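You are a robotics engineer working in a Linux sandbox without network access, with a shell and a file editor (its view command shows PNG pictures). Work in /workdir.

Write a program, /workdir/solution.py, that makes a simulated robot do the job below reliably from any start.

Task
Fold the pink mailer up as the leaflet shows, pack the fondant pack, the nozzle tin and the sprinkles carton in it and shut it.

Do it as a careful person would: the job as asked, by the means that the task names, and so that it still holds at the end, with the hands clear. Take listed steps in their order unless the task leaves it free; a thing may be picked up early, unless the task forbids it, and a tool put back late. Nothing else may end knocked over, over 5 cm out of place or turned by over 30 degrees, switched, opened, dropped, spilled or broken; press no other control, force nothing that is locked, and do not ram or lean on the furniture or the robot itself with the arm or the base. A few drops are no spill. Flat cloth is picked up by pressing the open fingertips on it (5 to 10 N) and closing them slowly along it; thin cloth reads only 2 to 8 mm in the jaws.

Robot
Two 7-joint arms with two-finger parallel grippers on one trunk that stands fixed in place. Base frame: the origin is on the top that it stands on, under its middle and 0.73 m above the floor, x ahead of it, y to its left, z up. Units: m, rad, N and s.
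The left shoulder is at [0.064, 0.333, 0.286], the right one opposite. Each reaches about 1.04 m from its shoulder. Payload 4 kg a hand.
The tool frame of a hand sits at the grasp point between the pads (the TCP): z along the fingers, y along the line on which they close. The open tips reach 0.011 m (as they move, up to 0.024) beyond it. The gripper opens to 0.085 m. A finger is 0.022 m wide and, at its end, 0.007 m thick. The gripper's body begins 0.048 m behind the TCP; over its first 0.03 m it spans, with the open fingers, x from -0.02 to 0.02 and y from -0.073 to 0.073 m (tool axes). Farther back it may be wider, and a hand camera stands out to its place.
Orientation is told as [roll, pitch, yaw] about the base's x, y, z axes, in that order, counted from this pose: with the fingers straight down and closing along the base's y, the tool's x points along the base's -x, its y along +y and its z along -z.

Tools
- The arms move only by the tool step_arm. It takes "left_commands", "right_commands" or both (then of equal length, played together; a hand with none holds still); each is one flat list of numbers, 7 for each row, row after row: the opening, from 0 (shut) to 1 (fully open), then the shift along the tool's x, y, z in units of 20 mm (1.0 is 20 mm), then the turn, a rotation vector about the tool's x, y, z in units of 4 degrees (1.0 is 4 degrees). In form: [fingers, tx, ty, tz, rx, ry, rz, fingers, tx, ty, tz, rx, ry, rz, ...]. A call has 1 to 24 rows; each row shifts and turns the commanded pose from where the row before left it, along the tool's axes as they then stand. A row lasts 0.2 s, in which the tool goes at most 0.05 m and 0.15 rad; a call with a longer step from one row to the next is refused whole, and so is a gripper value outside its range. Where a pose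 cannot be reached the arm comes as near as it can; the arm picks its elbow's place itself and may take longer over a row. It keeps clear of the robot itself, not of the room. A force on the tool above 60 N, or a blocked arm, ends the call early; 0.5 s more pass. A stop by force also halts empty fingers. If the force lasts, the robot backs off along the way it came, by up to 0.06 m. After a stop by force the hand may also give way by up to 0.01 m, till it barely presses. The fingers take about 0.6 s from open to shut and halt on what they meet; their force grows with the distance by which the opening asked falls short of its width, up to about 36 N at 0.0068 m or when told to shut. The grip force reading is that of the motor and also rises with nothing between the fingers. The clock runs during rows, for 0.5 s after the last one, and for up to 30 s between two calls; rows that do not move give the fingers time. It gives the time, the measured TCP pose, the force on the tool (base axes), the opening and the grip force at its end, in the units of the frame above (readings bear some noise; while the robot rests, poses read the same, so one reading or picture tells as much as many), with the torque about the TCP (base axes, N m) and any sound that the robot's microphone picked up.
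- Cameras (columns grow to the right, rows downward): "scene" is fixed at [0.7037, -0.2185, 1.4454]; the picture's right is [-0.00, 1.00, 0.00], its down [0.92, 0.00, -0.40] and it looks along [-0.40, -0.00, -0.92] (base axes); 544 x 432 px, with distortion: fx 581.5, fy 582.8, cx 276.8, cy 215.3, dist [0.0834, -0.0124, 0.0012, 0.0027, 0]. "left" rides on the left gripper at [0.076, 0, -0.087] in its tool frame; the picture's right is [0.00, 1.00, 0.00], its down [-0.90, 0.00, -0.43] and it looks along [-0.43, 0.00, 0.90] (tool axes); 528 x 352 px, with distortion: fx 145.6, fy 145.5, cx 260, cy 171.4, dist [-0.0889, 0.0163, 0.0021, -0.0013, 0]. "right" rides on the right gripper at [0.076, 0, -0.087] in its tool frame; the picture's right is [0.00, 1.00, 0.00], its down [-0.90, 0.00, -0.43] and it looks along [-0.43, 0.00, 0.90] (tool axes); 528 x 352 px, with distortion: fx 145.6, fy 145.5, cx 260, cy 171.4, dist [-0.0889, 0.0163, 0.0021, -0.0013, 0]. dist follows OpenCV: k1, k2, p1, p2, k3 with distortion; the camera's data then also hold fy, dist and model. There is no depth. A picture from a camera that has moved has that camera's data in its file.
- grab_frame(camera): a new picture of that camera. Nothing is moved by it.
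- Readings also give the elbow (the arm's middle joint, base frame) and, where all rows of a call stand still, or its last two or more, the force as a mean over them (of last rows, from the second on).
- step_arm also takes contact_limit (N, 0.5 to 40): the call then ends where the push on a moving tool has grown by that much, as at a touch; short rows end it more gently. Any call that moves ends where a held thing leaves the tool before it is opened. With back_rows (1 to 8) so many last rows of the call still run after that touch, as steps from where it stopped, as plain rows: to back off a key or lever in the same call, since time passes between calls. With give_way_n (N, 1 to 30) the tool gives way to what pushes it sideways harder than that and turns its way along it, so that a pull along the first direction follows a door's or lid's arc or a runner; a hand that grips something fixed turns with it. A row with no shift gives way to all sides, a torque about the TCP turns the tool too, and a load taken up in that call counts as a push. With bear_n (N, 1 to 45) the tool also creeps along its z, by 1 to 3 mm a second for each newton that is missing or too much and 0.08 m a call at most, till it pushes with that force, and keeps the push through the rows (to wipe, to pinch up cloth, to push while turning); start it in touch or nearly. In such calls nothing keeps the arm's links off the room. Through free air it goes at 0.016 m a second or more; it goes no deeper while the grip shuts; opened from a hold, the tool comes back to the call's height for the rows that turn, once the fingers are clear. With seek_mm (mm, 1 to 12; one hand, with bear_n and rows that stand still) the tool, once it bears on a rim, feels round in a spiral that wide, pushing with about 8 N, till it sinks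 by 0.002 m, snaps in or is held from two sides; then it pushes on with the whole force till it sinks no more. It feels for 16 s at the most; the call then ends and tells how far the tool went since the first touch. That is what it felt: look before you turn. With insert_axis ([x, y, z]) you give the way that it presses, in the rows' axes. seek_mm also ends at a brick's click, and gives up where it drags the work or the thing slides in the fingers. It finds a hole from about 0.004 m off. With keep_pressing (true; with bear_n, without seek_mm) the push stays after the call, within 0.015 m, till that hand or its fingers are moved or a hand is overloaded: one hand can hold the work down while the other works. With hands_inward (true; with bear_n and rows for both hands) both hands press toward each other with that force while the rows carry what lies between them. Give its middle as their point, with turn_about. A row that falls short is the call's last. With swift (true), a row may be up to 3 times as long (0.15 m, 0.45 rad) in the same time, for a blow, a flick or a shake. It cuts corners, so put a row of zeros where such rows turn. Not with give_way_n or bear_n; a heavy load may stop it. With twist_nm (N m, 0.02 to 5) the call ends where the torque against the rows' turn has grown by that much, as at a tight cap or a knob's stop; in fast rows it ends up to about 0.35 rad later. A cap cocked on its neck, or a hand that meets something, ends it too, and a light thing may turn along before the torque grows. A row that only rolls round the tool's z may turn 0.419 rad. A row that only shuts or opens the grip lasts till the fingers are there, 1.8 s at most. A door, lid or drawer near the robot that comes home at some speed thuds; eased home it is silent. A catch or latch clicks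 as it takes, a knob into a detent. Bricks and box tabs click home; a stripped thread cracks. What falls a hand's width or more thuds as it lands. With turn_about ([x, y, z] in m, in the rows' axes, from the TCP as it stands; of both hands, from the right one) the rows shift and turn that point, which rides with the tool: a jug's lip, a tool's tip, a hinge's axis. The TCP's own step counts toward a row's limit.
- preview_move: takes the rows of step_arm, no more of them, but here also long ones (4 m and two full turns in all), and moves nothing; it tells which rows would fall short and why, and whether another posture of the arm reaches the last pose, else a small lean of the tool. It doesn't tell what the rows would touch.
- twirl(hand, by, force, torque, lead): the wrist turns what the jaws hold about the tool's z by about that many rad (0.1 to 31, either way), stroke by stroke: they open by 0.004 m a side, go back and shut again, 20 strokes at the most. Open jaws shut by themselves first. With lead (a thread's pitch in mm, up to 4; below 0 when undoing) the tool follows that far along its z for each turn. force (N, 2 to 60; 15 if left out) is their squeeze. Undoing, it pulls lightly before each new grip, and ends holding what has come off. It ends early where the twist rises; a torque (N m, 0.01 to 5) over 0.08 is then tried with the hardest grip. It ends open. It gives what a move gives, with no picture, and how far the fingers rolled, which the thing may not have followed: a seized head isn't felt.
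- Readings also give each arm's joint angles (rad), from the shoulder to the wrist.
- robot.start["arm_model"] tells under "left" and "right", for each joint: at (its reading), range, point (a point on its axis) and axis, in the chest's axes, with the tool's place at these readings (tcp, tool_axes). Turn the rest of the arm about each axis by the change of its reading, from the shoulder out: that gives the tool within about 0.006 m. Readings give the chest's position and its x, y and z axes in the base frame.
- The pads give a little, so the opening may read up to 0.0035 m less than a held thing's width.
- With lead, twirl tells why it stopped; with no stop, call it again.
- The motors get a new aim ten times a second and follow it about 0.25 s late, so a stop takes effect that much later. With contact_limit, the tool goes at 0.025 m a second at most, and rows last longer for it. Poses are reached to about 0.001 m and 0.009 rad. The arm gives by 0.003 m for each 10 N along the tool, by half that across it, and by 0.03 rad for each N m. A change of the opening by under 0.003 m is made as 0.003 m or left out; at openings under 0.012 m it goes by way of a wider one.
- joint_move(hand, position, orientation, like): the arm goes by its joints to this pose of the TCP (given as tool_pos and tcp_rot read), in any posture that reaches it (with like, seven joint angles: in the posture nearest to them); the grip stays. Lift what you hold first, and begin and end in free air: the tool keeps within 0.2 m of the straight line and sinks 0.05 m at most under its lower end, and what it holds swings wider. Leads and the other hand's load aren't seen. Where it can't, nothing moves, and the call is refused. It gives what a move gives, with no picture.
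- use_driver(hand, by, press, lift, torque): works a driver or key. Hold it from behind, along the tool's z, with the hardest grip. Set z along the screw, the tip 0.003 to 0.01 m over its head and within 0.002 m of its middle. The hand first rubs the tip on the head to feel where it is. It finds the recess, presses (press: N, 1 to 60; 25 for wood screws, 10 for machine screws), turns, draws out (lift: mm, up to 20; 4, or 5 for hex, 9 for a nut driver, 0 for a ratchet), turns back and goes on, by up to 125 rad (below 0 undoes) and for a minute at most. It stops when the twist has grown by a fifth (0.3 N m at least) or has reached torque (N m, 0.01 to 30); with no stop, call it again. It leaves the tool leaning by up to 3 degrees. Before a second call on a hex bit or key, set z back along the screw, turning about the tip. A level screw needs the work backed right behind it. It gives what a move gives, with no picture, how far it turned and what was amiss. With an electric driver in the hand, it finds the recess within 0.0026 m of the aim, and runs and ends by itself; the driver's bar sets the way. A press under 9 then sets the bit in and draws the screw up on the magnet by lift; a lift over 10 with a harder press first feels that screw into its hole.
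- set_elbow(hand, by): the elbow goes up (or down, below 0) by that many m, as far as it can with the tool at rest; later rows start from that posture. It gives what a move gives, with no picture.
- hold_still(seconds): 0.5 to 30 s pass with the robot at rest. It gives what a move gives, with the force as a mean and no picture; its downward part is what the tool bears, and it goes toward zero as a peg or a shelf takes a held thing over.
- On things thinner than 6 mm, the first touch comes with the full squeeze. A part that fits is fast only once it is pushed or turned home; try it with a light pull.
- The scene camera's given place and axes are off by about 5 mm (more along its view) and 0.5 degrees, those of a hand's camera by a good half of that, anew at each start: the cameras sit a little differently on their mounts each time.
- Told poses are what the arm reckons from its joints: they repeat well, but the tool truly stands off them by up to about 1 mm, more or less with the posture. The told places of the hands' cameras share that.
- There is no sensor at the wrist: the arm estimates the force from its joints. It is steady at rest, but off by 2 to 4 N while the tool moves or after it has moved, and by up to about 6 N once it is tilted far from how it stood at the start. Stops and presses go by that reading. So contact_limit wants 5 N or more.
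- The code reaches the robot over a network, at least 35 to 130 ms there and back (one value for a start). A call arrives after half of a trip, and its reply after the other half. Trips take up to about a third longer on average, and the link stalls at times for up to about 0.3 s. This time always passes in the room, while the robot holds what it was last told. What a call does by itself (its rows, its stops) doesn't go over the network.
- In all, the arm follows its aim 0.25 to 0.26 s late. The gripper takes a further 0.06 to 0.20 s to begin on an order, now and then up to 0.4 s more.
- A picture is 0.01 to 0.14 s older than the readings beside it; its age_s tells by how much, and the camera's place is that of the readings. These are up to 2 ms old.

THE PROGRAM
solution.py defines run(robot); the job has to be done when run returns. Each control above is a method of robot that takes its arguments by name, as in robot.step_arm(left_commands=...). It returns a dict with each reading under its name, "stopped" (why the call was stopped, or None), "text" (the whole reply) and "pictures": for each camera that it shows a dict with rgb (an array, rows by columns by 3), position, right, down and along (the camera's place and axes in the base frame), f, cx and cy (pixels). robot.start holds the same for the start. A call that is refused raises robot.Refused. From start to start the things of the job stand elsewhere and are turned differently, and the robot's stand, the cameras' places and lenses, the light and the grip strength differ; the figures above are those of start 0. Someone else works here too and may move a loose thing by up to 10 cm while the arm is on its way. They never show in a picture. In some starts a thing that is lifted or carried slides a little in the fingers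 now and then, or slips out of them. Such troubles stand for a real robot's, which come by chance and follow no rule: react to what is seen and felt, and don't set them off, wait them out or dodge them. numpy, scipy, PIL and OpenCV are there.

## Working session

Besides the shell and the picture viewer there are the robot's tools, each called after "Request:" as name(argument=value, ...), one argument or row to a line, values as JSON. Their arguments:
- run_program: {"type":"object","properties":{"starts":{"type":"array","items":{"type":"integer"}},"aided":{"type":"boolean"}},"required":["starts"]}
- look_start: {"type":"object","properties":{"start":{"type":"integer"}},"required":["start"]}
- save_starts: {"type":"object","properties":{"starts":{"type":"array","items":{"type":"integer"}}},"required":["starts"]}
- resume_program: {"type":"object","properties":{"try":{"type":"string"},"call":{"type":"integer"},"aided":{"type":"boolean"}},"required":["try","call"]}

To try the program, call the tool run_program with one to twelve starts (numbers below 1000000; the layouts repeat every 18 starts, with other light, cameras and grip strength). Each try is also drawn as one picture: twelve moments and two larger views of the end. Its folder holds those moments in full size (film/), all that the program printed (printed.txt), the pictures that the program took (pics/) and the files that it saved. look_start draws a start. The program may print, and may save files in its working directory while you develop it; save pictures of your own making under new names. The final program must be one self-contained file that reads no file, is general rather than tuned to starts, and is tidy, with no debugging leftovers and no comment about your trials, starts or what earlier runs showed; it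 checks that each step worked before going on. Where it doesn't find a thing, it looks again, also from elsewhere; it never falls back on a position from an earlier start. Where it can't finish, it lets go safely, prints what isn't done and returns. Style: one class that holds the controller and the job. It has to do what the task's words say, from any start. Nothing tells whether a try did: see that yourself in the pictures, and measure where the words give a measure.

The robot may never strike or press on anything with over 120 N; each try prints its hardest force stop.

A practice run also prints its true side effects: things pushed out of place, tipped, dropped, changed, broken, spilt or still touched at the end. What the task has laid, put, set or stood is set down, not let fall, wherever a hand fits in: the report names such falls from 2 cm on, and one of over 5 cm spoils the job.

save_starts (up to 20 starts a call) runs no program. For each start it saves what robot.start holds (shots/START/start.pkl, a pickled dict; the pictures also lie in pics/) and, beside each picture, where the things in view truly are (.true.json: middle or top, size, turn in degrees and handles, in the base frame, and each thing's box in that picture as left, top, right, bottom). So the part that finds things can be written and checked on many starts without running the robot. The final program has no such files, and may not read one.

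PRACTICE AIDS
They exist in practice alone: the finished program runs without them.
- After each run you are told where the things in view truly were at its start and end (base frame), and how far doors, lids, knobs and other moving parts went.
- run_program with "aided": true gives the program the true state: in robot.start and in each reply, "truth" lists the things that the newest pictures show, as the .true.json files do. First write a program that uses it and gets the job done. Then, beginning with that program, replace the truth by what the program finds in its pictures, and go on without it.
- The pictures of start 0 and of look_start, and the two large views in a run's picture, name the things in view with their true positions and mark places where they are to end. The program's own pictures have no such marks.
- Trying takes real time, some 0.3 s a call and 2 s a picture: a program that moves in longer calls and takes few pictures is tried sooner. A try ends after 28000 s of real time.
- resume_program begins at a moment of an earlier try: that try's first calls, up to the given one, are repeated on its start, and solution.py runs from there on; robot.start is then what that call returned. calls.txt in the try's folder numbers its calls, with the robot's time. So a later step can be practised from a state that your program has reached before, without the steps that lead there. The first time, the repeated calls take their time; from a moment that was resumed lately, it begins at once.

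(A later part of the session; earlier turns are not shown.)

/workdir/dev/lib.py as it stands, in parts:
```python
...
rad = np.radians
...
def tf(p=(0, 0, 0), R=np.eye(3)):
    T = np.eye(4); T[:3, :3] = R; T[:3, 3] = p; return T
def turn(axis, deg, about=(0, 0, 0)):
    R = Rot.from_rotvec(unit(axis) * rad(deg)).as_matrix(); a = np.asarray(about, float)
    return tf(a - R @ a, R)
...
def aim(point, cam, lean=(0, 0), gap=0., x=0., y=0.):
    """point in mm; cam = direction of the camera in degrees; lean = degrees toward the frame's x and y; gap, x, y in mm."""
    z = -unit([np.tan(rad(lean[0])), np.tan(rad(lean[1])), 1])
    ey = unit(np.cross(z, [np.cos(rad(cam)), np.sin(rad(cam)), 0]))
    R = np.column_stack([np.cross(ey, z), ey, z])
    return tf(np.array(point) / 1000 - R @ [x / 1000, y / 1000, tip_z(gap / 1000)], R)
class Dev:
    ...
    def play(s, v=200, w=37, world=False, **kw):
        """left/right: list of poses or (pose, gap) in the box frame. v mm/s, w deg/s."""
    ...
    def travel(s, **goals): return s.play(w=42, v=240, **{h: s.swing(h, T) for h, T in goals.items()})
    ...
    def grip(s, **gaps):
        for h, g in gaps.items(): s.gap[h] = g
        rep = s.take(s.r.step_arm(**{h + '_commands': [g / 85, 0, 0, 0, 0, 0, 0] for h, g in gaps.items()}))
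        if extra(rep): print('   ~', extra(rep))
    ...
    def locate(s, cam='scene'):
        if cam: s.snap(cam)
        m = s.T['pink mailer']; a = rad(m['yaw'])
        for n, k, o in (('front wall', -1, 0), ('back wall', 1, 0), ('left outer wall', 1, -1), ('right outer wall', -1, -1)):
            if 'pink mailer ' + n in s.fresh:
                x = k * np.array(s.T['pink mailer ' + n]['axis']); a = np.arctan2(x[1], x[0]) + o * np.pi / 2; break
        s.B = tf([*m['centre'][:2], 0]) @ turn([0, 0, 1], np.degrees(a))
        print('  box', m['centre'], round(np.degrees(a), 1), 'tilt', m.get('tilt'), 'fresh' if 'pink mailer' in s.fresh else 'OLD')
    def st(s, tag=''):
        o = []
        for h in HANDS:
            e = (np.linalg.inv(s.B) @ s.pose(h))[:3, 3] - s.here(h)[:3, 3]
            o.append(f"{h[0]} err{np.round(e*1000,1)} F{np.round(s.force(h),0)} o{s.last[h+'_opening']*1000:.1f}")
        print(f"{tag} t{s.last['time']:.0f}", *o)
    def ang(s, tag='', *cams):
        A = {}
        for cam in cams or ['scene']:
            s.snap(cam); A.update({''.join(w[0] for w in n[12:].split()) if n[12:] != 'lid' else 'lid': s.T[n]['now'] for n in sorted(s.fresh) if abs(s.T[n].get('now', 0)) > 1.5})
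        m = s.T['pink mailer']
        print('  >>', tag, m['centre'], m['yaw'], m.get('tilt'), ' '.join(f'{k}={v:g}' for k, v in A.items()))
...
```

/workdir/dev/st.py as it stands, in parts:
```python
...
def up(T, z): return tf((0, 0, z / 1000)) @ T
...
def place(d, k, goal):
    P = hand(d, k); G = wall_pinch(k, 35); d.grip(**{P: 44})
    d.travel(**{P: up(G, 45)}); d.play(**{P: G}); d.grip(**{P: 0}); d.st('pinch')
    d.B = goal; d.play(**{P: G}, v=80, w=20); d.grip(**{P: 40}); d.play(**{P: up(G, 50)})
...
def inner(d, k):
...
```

View /workdir/v/m.png

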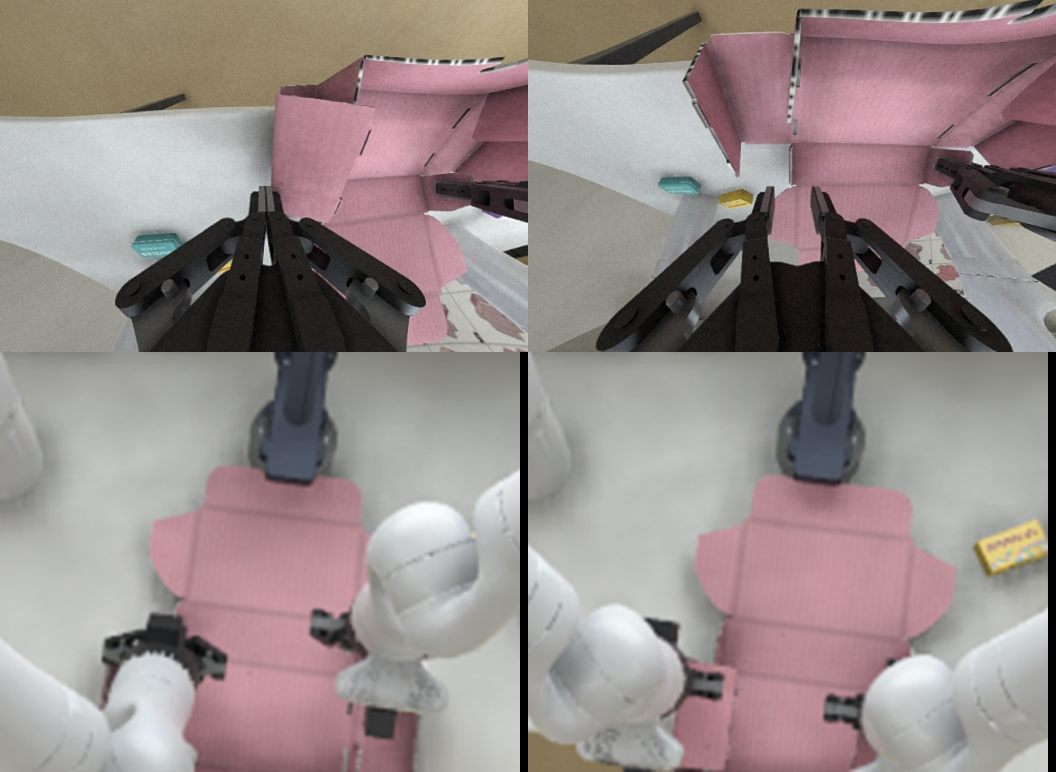

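```bash
cd /workdir
cat > dev/e20.py <<'E'
def run(robot):
    d = Dev(robot); d.locate('right')
    d.play(right=aim((-200, -90, 130), -90))
    place(d, 1, tf((.315, -.07, 0)) @ turn([0, 0, 1], 110)); d.locate('left')
    k = 1; P = 'left'
    def grasp(k, a0, a):
        c, s = np.cos(rad(a0)), np.sin(rad(a0))
        return turn([1, 0, 0], a - a0, (0, .0565, .0015)) @ aim((k * 100, 56.5 + 27 * c - 26 * s, 1.5 + 27 * s + 26 * c - 7), -90, (0, -3))
    G = grasp(k, 0, 0); d.grip(left=34); d.travel(left=up(G, 60)); d.play(left=G); d.grip(left=0)
    for a in (10, 20, 30, 40, 50):
        d.play(left=[up(grasp(k, 0, b), -1) for b in (a - 5, a)], w=25); d.st(a); print(d.last['left_wrist_torque'], d.last['left_gripper_force']); d.ang('', 'left')
    d.ang('', 'scene')
E
cat dev/lib.py dev/st.py dev/e20.py > solution.py
```

```text
(no output)
```

Request:
resume_program(
  try="021_start8",
  call=141,
  aided=true,
)

```text
start 8: the program ran to its end; ended at 230 s after 25 calls; force stops 0; side effects: kit box front is still touched; kit box right front ear is still touched; kit box right back ear is still touched; picture: runs/022_start8/film.png
truly, at the start (base frame, m): pink mailer middle [0.166, -0.06, 0.002], turned 81.0 degrees; fondant pack middle [0.187, -0.383, 0.012], turned 0.0 degrees; pink mailer inside top [0.162, -0.059, 0.003], turned 81.0 degrees; nozzle tin middle [0.157, 0.322, 0.011], turned 93.0 degrees; sprinkles carton middle [0.091, 0.226, 0.013], turned 119.0 degrees; pink mailer right front ear middle [0.269, 0.049, 0.002], turned to -0.0 degrees (shut 90.0, open 0.0); pink mailer left front ear middle [0.228, -0.197, 0.002], turned to -0.0 degrees (shut 90.0, open 0.0); pink mailer right inner wall middle [0.198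, 0.134, 0.002], turned to 0.0 degrees (shut 90.0, open 0.0); pink mailer right wall top middle [0.193, 0.103, 0.002], turned to 0.0 degrees (shut 90.0, open 0.0); pink mailer front wall middle [0.25, -0.074, 0.002], turned to 0.0 degrees (shut 90.0, open 0.0); pink mailer right outer wall middle [0.188, 0.071, 0.002], turned to -0.0 degrees (shut 90.0, open 0.0); pink mailer left outer wall middle [0.144, -0.191, 0.002], turned to -0.0 degrees (shut 90.0, open 0.0); pink mailer left wall top middle [0.139, -0.222, 0.002], turned to 0.0 degrees (shut 90.0, open 0.0); pink mailer left inner wall middle [0.134, -0.254, 0.002], turned to 0.0 degrees (shut 90.0, open 0.0); pink mailer right back ear middle [0.103, 0.077, 0.002], turned to 0.0 degrees (shut 90.0, open 0.0)
truly, at the end (base frame, m): pink mailer middle [0.318, -0.069, 0.007], turned 110.0 degrees; fondant pack middle [0.187, -0.383, 0.012], turned 0.0 degrees; pink mailer inside top [0.314, -0.071, 0.009], turned 110.0 degrees; nozzle tin middle [0.157, 0.322, 0.011], turned 93.0 degrees; sprinkles carton middle [0.091, 0.226, 0.013], turned 119.0 degrees; pink mailer right back ear middle [0.229, 0.005, 0.049], turned to 89.8 degrees (shut 90.0, open 0.0); pink mailer right outer wall middle [0.273, 0.055, 0.008], turned to 2.2 degrees (shut 90.0, open 0.0); pink mailer right inner wall middle [0.265, 0.084, 0.038], turned to 88.4 degrees (shut 90.0, open 0.0); pink mailer right front ear middle [0.324, 0.041, 0.036], turned to 85.0 degrees (shut 90.0, open 0.0); pink mailer right wall top middle [0.262, 0.085, 0.01], turned to 10.1 degrees (shut 90.0, open 0.0); pink mailer right lid wing middle [0.152, -0.01, 0.093], turned to 0.3 degrees (shut 90.0, open 0.0); pink mailer back wall middle [0.246, -0.096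, 0.033], turned to 40.2 degrees (shut 90.0, open 0.0); pink mailer left inner wall middle [0.377, -0.222, 0.036], turned to 88.7 degrees (shut 90.0, open 0.0); pink mailer left front ear middle [0.394, -0.15, 0.036], turned to 85.5 degrees (shut 90.0, open 0.0); pink mailer lid middle [0.191, -0.116, 0.093], turned to -0.0 degrees (shut 90.0, open 0.0); pink mailer left back ear middle [0.299, -0.185, 0.049], turned to 85.8 degrees (shut 90.0, open 0.0)
truly, parts that move: pink mailer right front ear turns from 90 (shut) to 0 (open) degrees: -0 at the start, -0 to 85.5 on the way, 85 at the end; pink mailer left front ear turns from 90 (shut) to 0 (open) degrees: -0 at the start, -0 to 85.7 on the way, 85.5 at the end; pink mailer right inner wall turns from 90 (shut) to 0 (open) degrees: 0 at the start, 0 to 154.3 on the way, 88.4 at the end; pink mailer right wall top turns from 90 (shut) to 0 (open) degrees: 0 at the start, 0 to 23.8 on the way, 10.1 at the end; pink mailer front wall turns from 90 (shut) to 0 (open) degrees: 0 at the start, 0 to 90.1 on the way, 78.5 at the end; pink mailer right outer wall turns from 90 (shut) to 0 (open) degrees: -0 at the start, -0.1 to 2.2 on the way, 2.2 at the end; pink mailer left outer wall turns from 90 (shut) to 0 (open) degrees: -0 at the start, -0.1 to 0.1 on the way, 0 at the end; pink mailer left wall top turns from 90 (shut) to 0 (open) degrees: 0 at the start, 0 to 23.8 on the way, 10.3 at the end
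  box [0.303, -0.001, 0.002] 90.0 tilt 0 fresh
pinch t214 l err[0.2 0.2 0.9] F[-1.  1.  4.] o2.7 r err[-0.1  0.1 -0.5] F[-0. -0.  0.] o69.7
  box [0.315, -0.07, 0.002] 109.9 tilt 0 fresh
10 t225 l err[-0.4 -0.5  0.6] F[-1.  0.  2.] o2.7 r err[-0.1  0.1 -0.4] F[-0.  0.  0.] o69.7
[0.22, -0.06, 0.16] 20.9
  >>  [0.316, -0.07, 0.002] 110.0 0 bw=9.4 lfe=85.5 liw=88.7 lwt=10.3 rbe=89.9 rfe=85.4 riw=88.4 rwt=10.1
20 t226 l err[-0.3 -0.3  0.9] F[-2.  1.  2.] o2.7 r err[-0.1  0.1 -0.4] F[-0.  0.  0.] o69.7
[0.6, -0.3, -0.12] 21.0
  >>  [0.316, -0.07, 0.002] 110.0 0 bw=18.6 lfe=85.5 liw=88.7 lwt=10.3 rbe=90.1 rfe=85.4 riw=88.4 rwt=10.1
30 t227 l err[-0.6  0.4  1.5] F[-2.  3.  1.] o2.7 r err[-0.1  0.1 -0.4] F[-0.  0. -0.] o69.7
[0.43, 0.02, -0.07] 20.9
  >>  [0.316, -0.07, 0.002] 110.0 0 bw=28.2 lfe=85.5 liw=88.7 lwt=10.3 rbe=90 rfe=85.4 riw=88.4 rwt=10.1
40 t229 l err[-0.4 -0.3  2.2] F[-2.  3.  7.] o2.7 r err[-0.1  0.1 -0.4] F[-0.  0. -0.] o69.7
[0.52, -0.45, -0.09] 21.0
  >>  [0.317, -0.069, 0.002] 110.0 1 bw=36.7 lbe=85.8 lfe=85.5 liw=88.7 rbe=89.9 rfe=85.3 riw=88.4 rwt=10.1
50 t230 l err[-0.6  0.8 12.7] F[ 2.  7. 34.] o3.1 r err[-0.1  0.1 -0.3] F[-0.  0. -0.] o69.7
[1.34, -2.71, 0.28] 20.4
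  >>  [0.318, -0.069, 0.007] 110.0 5 bw=39.9 lbe=85.8 lfe=85.5 liw=88.7 rbe=89.8 rfe=85 riw=88.4 row=2.2 rwt=10.1
  >>  [0.318, -0.069, 0.007] 110.0 5 bw=40.1 lbe=85.8 lfe=85.5 liw=88.7 rbe=89.8 rfe=85 riw=88.4 row=2.2 rwt=10.1
```

```bash
cd /workdir && ls && wc -l dev/*.py && ls runs
```

```text
dev
geo.py
pics
runs
shots
solution.py
start0
v
   21 dev/cam.py
   19 dev/e1.py
   25 dev/e10.py
   18 dev/e11.py
   21 dev/e12.py
   11 dev/e13.py
   10 dev/e14.py
    6 dev/e15.py
    4 dev/e16.py
   10 dev/e17.py
    4 dev/e18.py
   11 dev/e19.py
   38 dev/e2.py
   12 dev/e20.py
   25 dev/e3.py
   18 dev/e4.py
   22 dev/e5.py
   25 dev/e6.py
   24 dev/e7.py
   25 dev/e8.py
   37 dev/e9.py
  131 dev/lib.py
   78 dev/lib0.py
   11 dev/mont.py
  174 dev/rep.py
   94 dev/st.py
    7 dev/t.py
   27 dev/x1.py
  908 total
002_start6
003_start8
004_start8
005_start4
006_start4
007_start4
008_start4
009_start4
010_start4
011_start4
012_start4
013_start6
014_start6
015_start8
016_start8
017_start8
018_start8
019_start8
020_start8
021_start8
022_start8
```

```bash
cd /workdir && cat dev/lib.py
```

```text
import re, time
import numpy as np
from scipy.spatial.transform import Rotation as Rot
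np.set_printoptions(precision=3, suppress=True, linewidth=200)
R0 = np.diag([-1., 1., -1.])
HANDS = ('left', 'right')
SIDE = {'left': 1, 'right': -1}
OTHER = {'left': 'right', 'right': 'left'}
rad = np.radians
def unit(v):
    v = np.asarray(v, float); return v / np.linalg.norm(v)
def tf(p=(0, 0, 0), R=np.eye(3)):
    T = np.eye(4); T[:3, :3] = R; T[:3, 3] = p; return T
def turn(axis, deg, about=(0, 0, 0)):
    R = Rot.from_rotvec(unit(axis) * rad(deg)).as_matrix(); a = np.asarray(about, float)
    return tf(a - R @ a, R)
def tip_z(gap): return .024 - .057 + np.sqrt(.057 ** 2 - (gap / 2 - .0057) ** 2)
def aim(point, cam, lean=(0, 0), gap=0., x=0., y=0.):
    """point in mm; cam = direction of the camera in degrees; lean = degrees toward the frame's x and y; gap, x, y in mm."""
    z = -unit([np.tan(rad(lean[0])), np.tan(rad(lean[1])), 1])
    ey = unit(np.cross(z, [np.cos(rad(cam)), np.sin(rad(cam)), 0]))
    R = np.column_stack([np.cross(ey, z), ey, z])
    return tf(np.array(point) / 1000 - R @ [x / 1000, y / 1000, tip_z(gap / 1000)], R)
class Dev:
    def __init__(s, robot):
        s.r = robot; s.last = {}; s.T = {}; s.fresh = set(); s.take(robot.start)
        s.cmd = {h: s.pose(h) for h in HANDS}
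        s.gap = {h: min(85., s.last[h + '_opening'] * 1000) for h in HANDS}
        s.B = np.eye(4)
    def take(s, rep):
        s.last.update(rep); tr = rep.get('truth')
        if tr:
            s.fresh = {t['name'] for t in tr}
            for t in tr: s.T[t['name']] = t
        return rep
    def pose(s, h): return tf(s.last[h + '_tool_pos'], Rot.from_euler('xyz', s.last[h + '_tcp_rot']).as_matrix() @ R0)
    def force(s, h): return s.B[:3, :3].T @ s.last[h + '_ft_force']
    def here(s, h): return np.linalg.inv(s.B) @ s.cmd[h]
    def play(s, v=200, w=37, world=False, **kw):
        """left/right: list of poses or (pose, gap) in the box frame. v mm/s, w deg/s."""
        ways = {h: kw.pop(h) for h in HANDS if h in kw}
        ways = {h: (k if isinstance(k, list) else [k]) for h, k in ways.items()}
        marks = {h: [(s.cmd[h], s.gap[h])] for h in ways}
        for i in range(max(map(len, ways.values()))):
            goal = {}; n = 1
            for h, k in ways.items():
                g = k[i] if i < len(k) else None; A, gap = marks[h][-1]
                if isinstance(g, tuple): g, gap = g
                goal[h] = (A if g is None else g if world else s.B @ g, gap)
                D = np.linalg.inv(A) @ goal[h][0]
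                n = max(n, int(np.ceil(max(np.linalg.norm(D[:3, 3]) * 5000 / v, np.degrees(Rot.from_matrix(D[:3, :3]).magnitude()) * 5 / w) - 1e-6)))
            for h in ways:
                A = marks[h][-1][0]; G, gap = goal[h]; rv = Rot.from_matrix(A[:3, :3].T @ G[:3, :3]).as_rotvec()
                marks[h] += [(tf(A[:3, 3] + (G[:3, 3] - A[:3, 3]) * t, A[:3, :3] @ Rot.from_rotvec(rv * t).as_matrix()), gap) for t in np.arange(1, n + 1) / n]
        return s.send({h: m[1:] for h, m in marks.items()}, **kw)
    def send(s, marks, **kw):
        while marks[next(iter(marks))]:
            rows = {}
            for h, m in marks.items():
                A = s.cmd[h]; rows[h + '_commands'] = []
                for G, gap in m[:24]:
                    D = np.linalg.inv(A) @ G; A = G
                    rows[h + '_commands'] += [float(x) for x in (gap / 85, *(D[:3, 3] / .02), *(Rot.from_matrix(D[:3, :3]).as_rotvec() / rad(4)))]
            rep = s.take(s.r.step_arm(**rows, **kw)); ex = extra(rep)
            if ex: print('   ~', ex)
            if rep['stopped']:
                for h in marks: s.cmd[h] = s.pose(h)
                if 'held thing' not in rep['stopped']: return False
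                k = int(re.search(r'row (\d+)', rep['stopped']).group(1)) - 1
                for h in marks: s.gap[h] = marks[h][k][1]
                if not s.play(world=True, **{h: m[k][0] for h, m in marks.items()}): return False
                marks = {h: m[k + 1:] for h, m in marks.items()}; continue
            for h, m in marks.items(): s.cmd[h], s.gap[h] = m[:24][-1]
            marks = {h: m[24:] for h, m in marks.items()}
        return True
    def swing(s, h, T, n=6):
        """Poses from the hand's place to T (box frame) that roll the wrist the way its last joint allows."""
        def split(A):
            lean = np.cross([0, 0, -1], A[:3, 2]); lean *= np.arccos(np.clip(-A[2, 2], -1, 1)) / max(np.linalg.norm(lean), 1e-9)
            x = Rot.from_rotvec(-lean).apply(A[:3, 0]); wrist = A[:3, 3] - .309 * A[:3, 2]
            return lean, np.arctan2(x[1], x[0]), np.arctan2(wrist[1] - SIDE[h] * .33, wrist[0] - .06)
        A, G = s.cmd[h], s.B @ T; (l0, c0, a0), (l1, c1, a1) = split(A), split(G)
        now = -SIDE[h] * s.last[h + '_joint angles'][6] - (a1 - a0)
        roll = (now + c1 - c0 + np.pi) % (2 * np.pi) - np.pi - now
        return [np.linalg.inv(s.B) @ tf(A[:3, 3] + (G[:3, 3] - A[:3, 3]) * t, Rot.from_rotvec(l0 + (l1 - l0) * t).as_matrix() @ Rot.from_euler('z', c0 + roll * t).as_matrix() @ np.diag([1, -1, -1])) for t in np.arange(1, n + 1) / n]
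    def travel(s, **goals): return s.play(w=42, v=240, **{h: s.swing(h, T) for h, T in goals.items()})
    def jump(s, h, T, cam=None):
        p, R = T[:3, 3], T[:3, :3]; k = -SIDE[h]
        wr = p - .309 * R[:, 2]; az = np.arctan2(wr[1] + k * .33, wr[0] - .06)
        q7 = (np.arctan2(R[1, 0], R[0, 0]) - az + np.pi) % (2 * np.pi) - np.pi
        like = [k * az, .3, 0, 1.7, 0, 1.1, k * q7]
        rep = s.take(s.r.joint_move(hand=h, position=[float(x) for x in p], orientation=[float(x) for x in Rot.from_matrix(R @ R0).as_euler('xyz')], like=[float(x) for x in like]))
        s.cmd[h] = T
        if rep['stopped']: print('STOP', rep['stopped']); s.cmd[h] = s.pose(h)
    def grip(s, **gaps):
        for h, g in gaps.items(): s.gap[h] = g
        rep = s.take(s.r.step_arm(**{h + '_commands': [g / 85, 0, 0, 0, 0, 0, 0] for h, g in gaps.items()}))
        if extra(rep): print('   ~', extra(rep))
    def wait(s, t): s.take(s.r.hold_still(seconds=t))
    def snap(s, cam): return s.take(s.r.grab_frame(camera=cam))['pictures'][cam]
    def shift(s, h, d): return tf(np.array(d) / 1000) @ s.here(h)
    def press(s, h, n):
        for i in range(5):
            f = s.force(h)[2]
            if f > n - 5: break
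            s.play(**{h: s.shift(h, (0, 0, -min(3, (n - f) / 5)))})
    def locate(s, cam='scene'):
        if cam: s.snap(cam)
        m = s.T['pink mailer']; a = rad(m['yaw'])
        for n, k, o in (('front wall', -1, 0), ('back wall', 1, 0), ('left outer wall', 1, -1), ('right outer wall', -1, -1)):
            if 'pink mailer ' + n in s.fresh:
                x = k * np.array(s.T['pink mailer ' + n]['axis']); a = np.arctan2(x[1], x[0]) + o * np.pi / 2; break
        s.B = tf([*m['centre'][:2], 0]) @ turn([0, 0, 1], np.degrees(a))
        print('  box', m['centre'], round(np.degrees(a), 1), 'tilt', m.get('tilt'), 'fresh' if 'pink mailer' in s.fresh else 'OLD')
    def st(s, tag=''):
        o = []
        for h in HANDS:
            e = (np.linalg.inv(s.B) @ s.pose(h))[:3, 3] - s.here(h)[:3, 3]
            o.append(f"{h[0]} err{np.round(e*1000,1)} F{np.round(s.force(h),0)} o{s.last[h+'_opening']*1000:.1f}")
        print(f"{tag} t{s.last['time']:.0f}", *o)
    def ang(s, tag='', *cams):
        A = {}
        for cam in cams or ['scene']:
            s.snap(cam); A.update({''.join(w[0] for w in n[12:].split()) if n[12:] != 'lid' else 'lid': s.T[n]['now'] for n in sorted(s.fresh) if abs(s.T[n].get('now', 0)) > 1.5})
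        m = s.T['pink mailer']
        print('  >>', tag, m['centre'], m['yaw'], m.get('tilt'), ' '.join(f'{k}={v:g}' for k, v in A.items()))
def extra(rep):
    return [l for l in rep['text'].split('\n') if not l.startswith(('left_', 'right_', 'chest', 'time', 'left joints', 'right joints', 'stops so far'))]
def polar(h, r, a, off=0.):
    """(outward distance, height) of a point r along a flap that is folded by a degrees, off mm outside its middle plane."""
    a = rad(a); return h + r * np.cos(a) + off * np.sin(a), 1.5 + r * np.sin(a) - off * np.cos(a)
```

```bash
cd /workdir && cat dev/st.py
```

```text
def hand(d, k): return 'left' if k * d.B[1, 0] > 0 else 'right'
def out(k): return 90 - 90 * k
def up(T, z): return tf((0, 0, z / 1000)) @ T
def holder(k, u, lean=20): return aim((k * u, 62, 3), out(k), (k * lean, 0), gap=68, x=11)
def bear(d, h, T):
    d.play(**{h: up(T, -8)}, v=40); d.press(h, 28)
def flap(length, r, top):
    """(outward distance from the hinge, height) of the pushing edge of a finger that lifts a flat flap and folds it over."""
    lift = [((length - 7) * np.cos(rad(a)), length * np.sin(rad(a)) - a * .1) for a in (0, 4, 8, 14, 20, 26, 32, 38, 44)]
    return lift, [(length * .45, length * .75)] + [polar(0, r, a, 1.5) for a in np.linspace(80, top, 7)]
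def front(d, k=1, top=148):
    H, P = hand(d, -k), hand(d, k)
    tip = lambda s, z, lean=0: aim((k * 25, -56.5 - s, z), out(k), (k * lean, 0), y=-7 * k)
    G = holder(-k, 5)
    d.grip(**{H: 68, P: 0})
    d.travel(**{H: up(G, 70), P: tip(65, 70)})
    d.play(**{H: up(G, 5), P: tip(65, 8)}); bear(d, H, G)
    lift, over = flap(57.5, 45, top)
    d.play(**{P: [tip(65, -2), tip(50.5, -2)]}, v=40); d.st('push')
    d.play(**{P: [tip(*p) for p in lift]}); d.ang('44', P)
    d.play(**{P: [tip(*p, min(20, 7 * i)) for i, p in enumerate(over)]}); d.wait(3); d.st('top'); d.ang('top', P)
    d.play(**{P: [tip(*p, 20) for p in over[:0:-2]] + [tip(25, 80, 20)], H: [None] * 4 + [up(G, 80)]}); d.ang('rest', P)
def wall_pinch(k, u, gap=0): return aim((k * u, -56.5, 26), out(k), (k * 12, 0))
def place(d, k, goal):
    P = hand(d, k); G = wall_pinch(k, 35); d.grip(**{P: 44})
    d.travel(**{P: up(G, 45)}); d.play(**{P: G}); d.grip(**{P: 0}); d.st('pinch')
    d.B = goal; d.play(**{P: G}, v=80, w=20); d.grip(**{P: 40}); d.play(**{P: up(G, 50)})
def ear(d, k, top=152):
    P = hand(d, k)
    def tip(a, z=25, r=36):
        c, s = np.cos(rad(a)), np.sin(rad(a)); h = 11 * abs(s) + 7 * abs(c) + 1.5
        return aim((k * (100 + r * c + h * s), -61 + r * s - h * c, z), out(k))
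    d.grip(**{P: 0}); d.travel(**{P: tip(-25, 80)})
    d.play(**{P: [tip(-25)] + [tip(a) for a in np.linspace(0, top, 9)]}); d.wait(3); d.ang('ear top', P)
    d.play(**{P: [tip(120), tip(85), tip(85, 80)]}); d.ang('ear rest', P)
def back_ear(d, k, top=152):
    P = hand(d, k)
    tip = lambda s, z: aim((k * (100 + s), 78, z), -90, (0, -8), y=7 * k)
    lift, over = flap(50, 38, top)
    d.travel(**{P: tip(58, 80)}); d.play(**{P: tip(58, 8)})
    d.play(**{P: [tip(58, -1), tip(43, -1)]}, v=40); d.st('push')
    d.play(**{P: [tip(*p) for p in lift]}); d.ang('44', P)
    d.play(**{P: [tip(*p) for p in over]}); d.wait(3); d.ang('back ear top', P)
    d.play(**{P: [tip(*p) for p in over[:0:-2]] + [tip(20, 80)]}); d.ang('rest', P)
def ears(d, k):
    H = hand(d, -k); G = holder(-k, 45, 8)
    d.grip(**{H: 68}); d.travel(**{H: up(G, 70), hand(d, k): aim((k * 150, -80, 80), out(k))}); d.play(**{H: up(G, 5)}); bear(d, H, G)
    ear(d, k); back_ear(d, k); inner(d, k)
    d.play(**{H: up(G, 70)})
def raise_back(d, k, top=88):
    def grasp(k, a0, a):
        c, s = np.cos(rad(a0)), np.sin(rad(a0))
        return turn([1, 0, 0], a - a0, (0, .0565, .0015)) @ aim((k * 100, 56.5 + 27 * c - 26 * s, 1.5 + 27 * s + 26 * c - 7), -90, (0, -3))
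    back = lambda T, z: T @ tf((0, 0, -z / 1000))
    A = np.linspace(0, top, 4); P, Q = hand(d, k), hand(d, -k)
    d.grip(**{P: 34, Q: 34}); d.travel(**{P: up(grasp(k, 0, 0), 60), Q: up(grasp(-k, A[1], A[1]), 60)})
    for i in range(3):
        G = grasp(k, A[i], A[i]); d.play(**{P: [up(G, 50), G]}); d.grip(**{P: 0})
        if i: d.grip(**{Q: 34}); d.play(**{Q: back(d.here(Q), 60)})
        d.play(**{P: [up(grasp(k, A[i], a), -1) for a in np.linspace(A[i], A[i + 1], 5)[1:]]}, w=25); d.st('stroke'); d.ang('stroke', Q)
        k, P, Q = -k, Q, P
def inner(d, k):
    P = hand(d, k)
    tip = lambda u, z: aim((k * u, 5, z), -90, (-k * np.interp(u, (165, 200), (0, 6)), 0), y=k * 7)
    lift, over = flap(57, 45, 90)
    d.travel(**{P: tip(232, 80)}); d.play(**{P: tip(232, 8)})
    d.play(**{P: [tip(232, -1), tip(215, -1)]}, v=40); d.st('push')
    d.play(**{P: [tip(165 + s, z) for s, z in lift]}); d.ang('44', P)
    d.play(**{P: [tip(*p) for p in ((189, 46), (170, 46), (150, 40), (134, 28), (128, 14), (128, 6))]}, v=120); d.wait(3); d.st('inner'); d.ang('inner top', P)
    d.play(**{P: [tip(134, 30), tip(165, 80)]}); d.ang('inner rest', P)
def roll(d, k):
    P = hand(d, k)
    back = lambda u, z: aim((k * u, 8, z), -90, (k * 6, -9), y=k * 7)
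    pad = lambda u, z, gap, lean: (aim((k * u, 8, z), -90, (k * lean, -9), gap=gap, y=-k * gap / 2), gap)
    d.grip(**{P: 0}); d.travel(**{P: back(182, 90)}); d.play(**{P: back(182, 10)})
    d.play(**{P: [back(178, 2), back(162, 2)]}, v=50); d.st('push')
    d.play(**{P: [back(103 + 59 * np.cos(rad(a)), 2 + 62 * np.sin(rad(a)) - a * .1) for a in (5, 12, 20, 30, 40, 50)]}, v=120); d.ang('50', P)
    d.play(**{P: [back(128, 48), back(105, 48)]}, v=120); d.wait(2.5); d.st('outer'); d.ang('outer', P)
    d.play(**{P: [back(150, 48), back(160, 95)]}); d.grip(**{P: 85}); d.ang('outer rest', P)
    d.play(**{P: [pad(156, 90, 85, 15), pad(156, 34, 85, 15)]}); d.play(**{P: [pad(130, 42, 85, 15), pad(104.5, 50, 85, 15)]}, v=100); d.ang('caught', P)
    d.play(**{P: [pad(104.5, 50, 65, 15), pad(104.5, 50, 45, 15), pad(104.5, 38, 42, 8), pad(104.5, 26, 34, 0), pad(104.5, 20, 24, 0)]}, v=60); d.st('down'); d.ang('down', P)
    d.play(**{P: [pad(104.5, 20, 16, 0), (pad(104.5, 20, 10, 0)[0], 0)]}, v=30); d.wait(1.5); d.st('shut'); d.ang('shut', P)
def ready(d):
    B = d.B; d.B = np.eye(4)
    d.travel(left=aim((370, 170, 180), 90), right=aim((370, -170, 180), -90)); d.B = B
def drag(d, goal):
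    for i in range(4):
        e = np.array(goal) - d.B[:2, 3]
        if np.linalg.norm(e) < .015: return
        h = 'left' if d.B[1, 3] < 0 else 'right'; k = 1 if hand(d, 1) == h else -1
        G = aim((0, -30 * np.sign(d.B[1, 0]), 3), out(k)); d.grip(**{h: 0})
        d.travel(**{h: up(G, 60)}); d.play(**{h: up(G, 5)}); d.play(**{h: up(G, -5)}, v=40); d.st('press')
        d.play(world=True, v=100, **{h: tf((*(e * 1.15), 0)) @ d.cmd[h]}); d.st('dragged')
        d.play(**{h: d.shift(h, (0, 0, 90))}); d.locate(h); ready(d)
```

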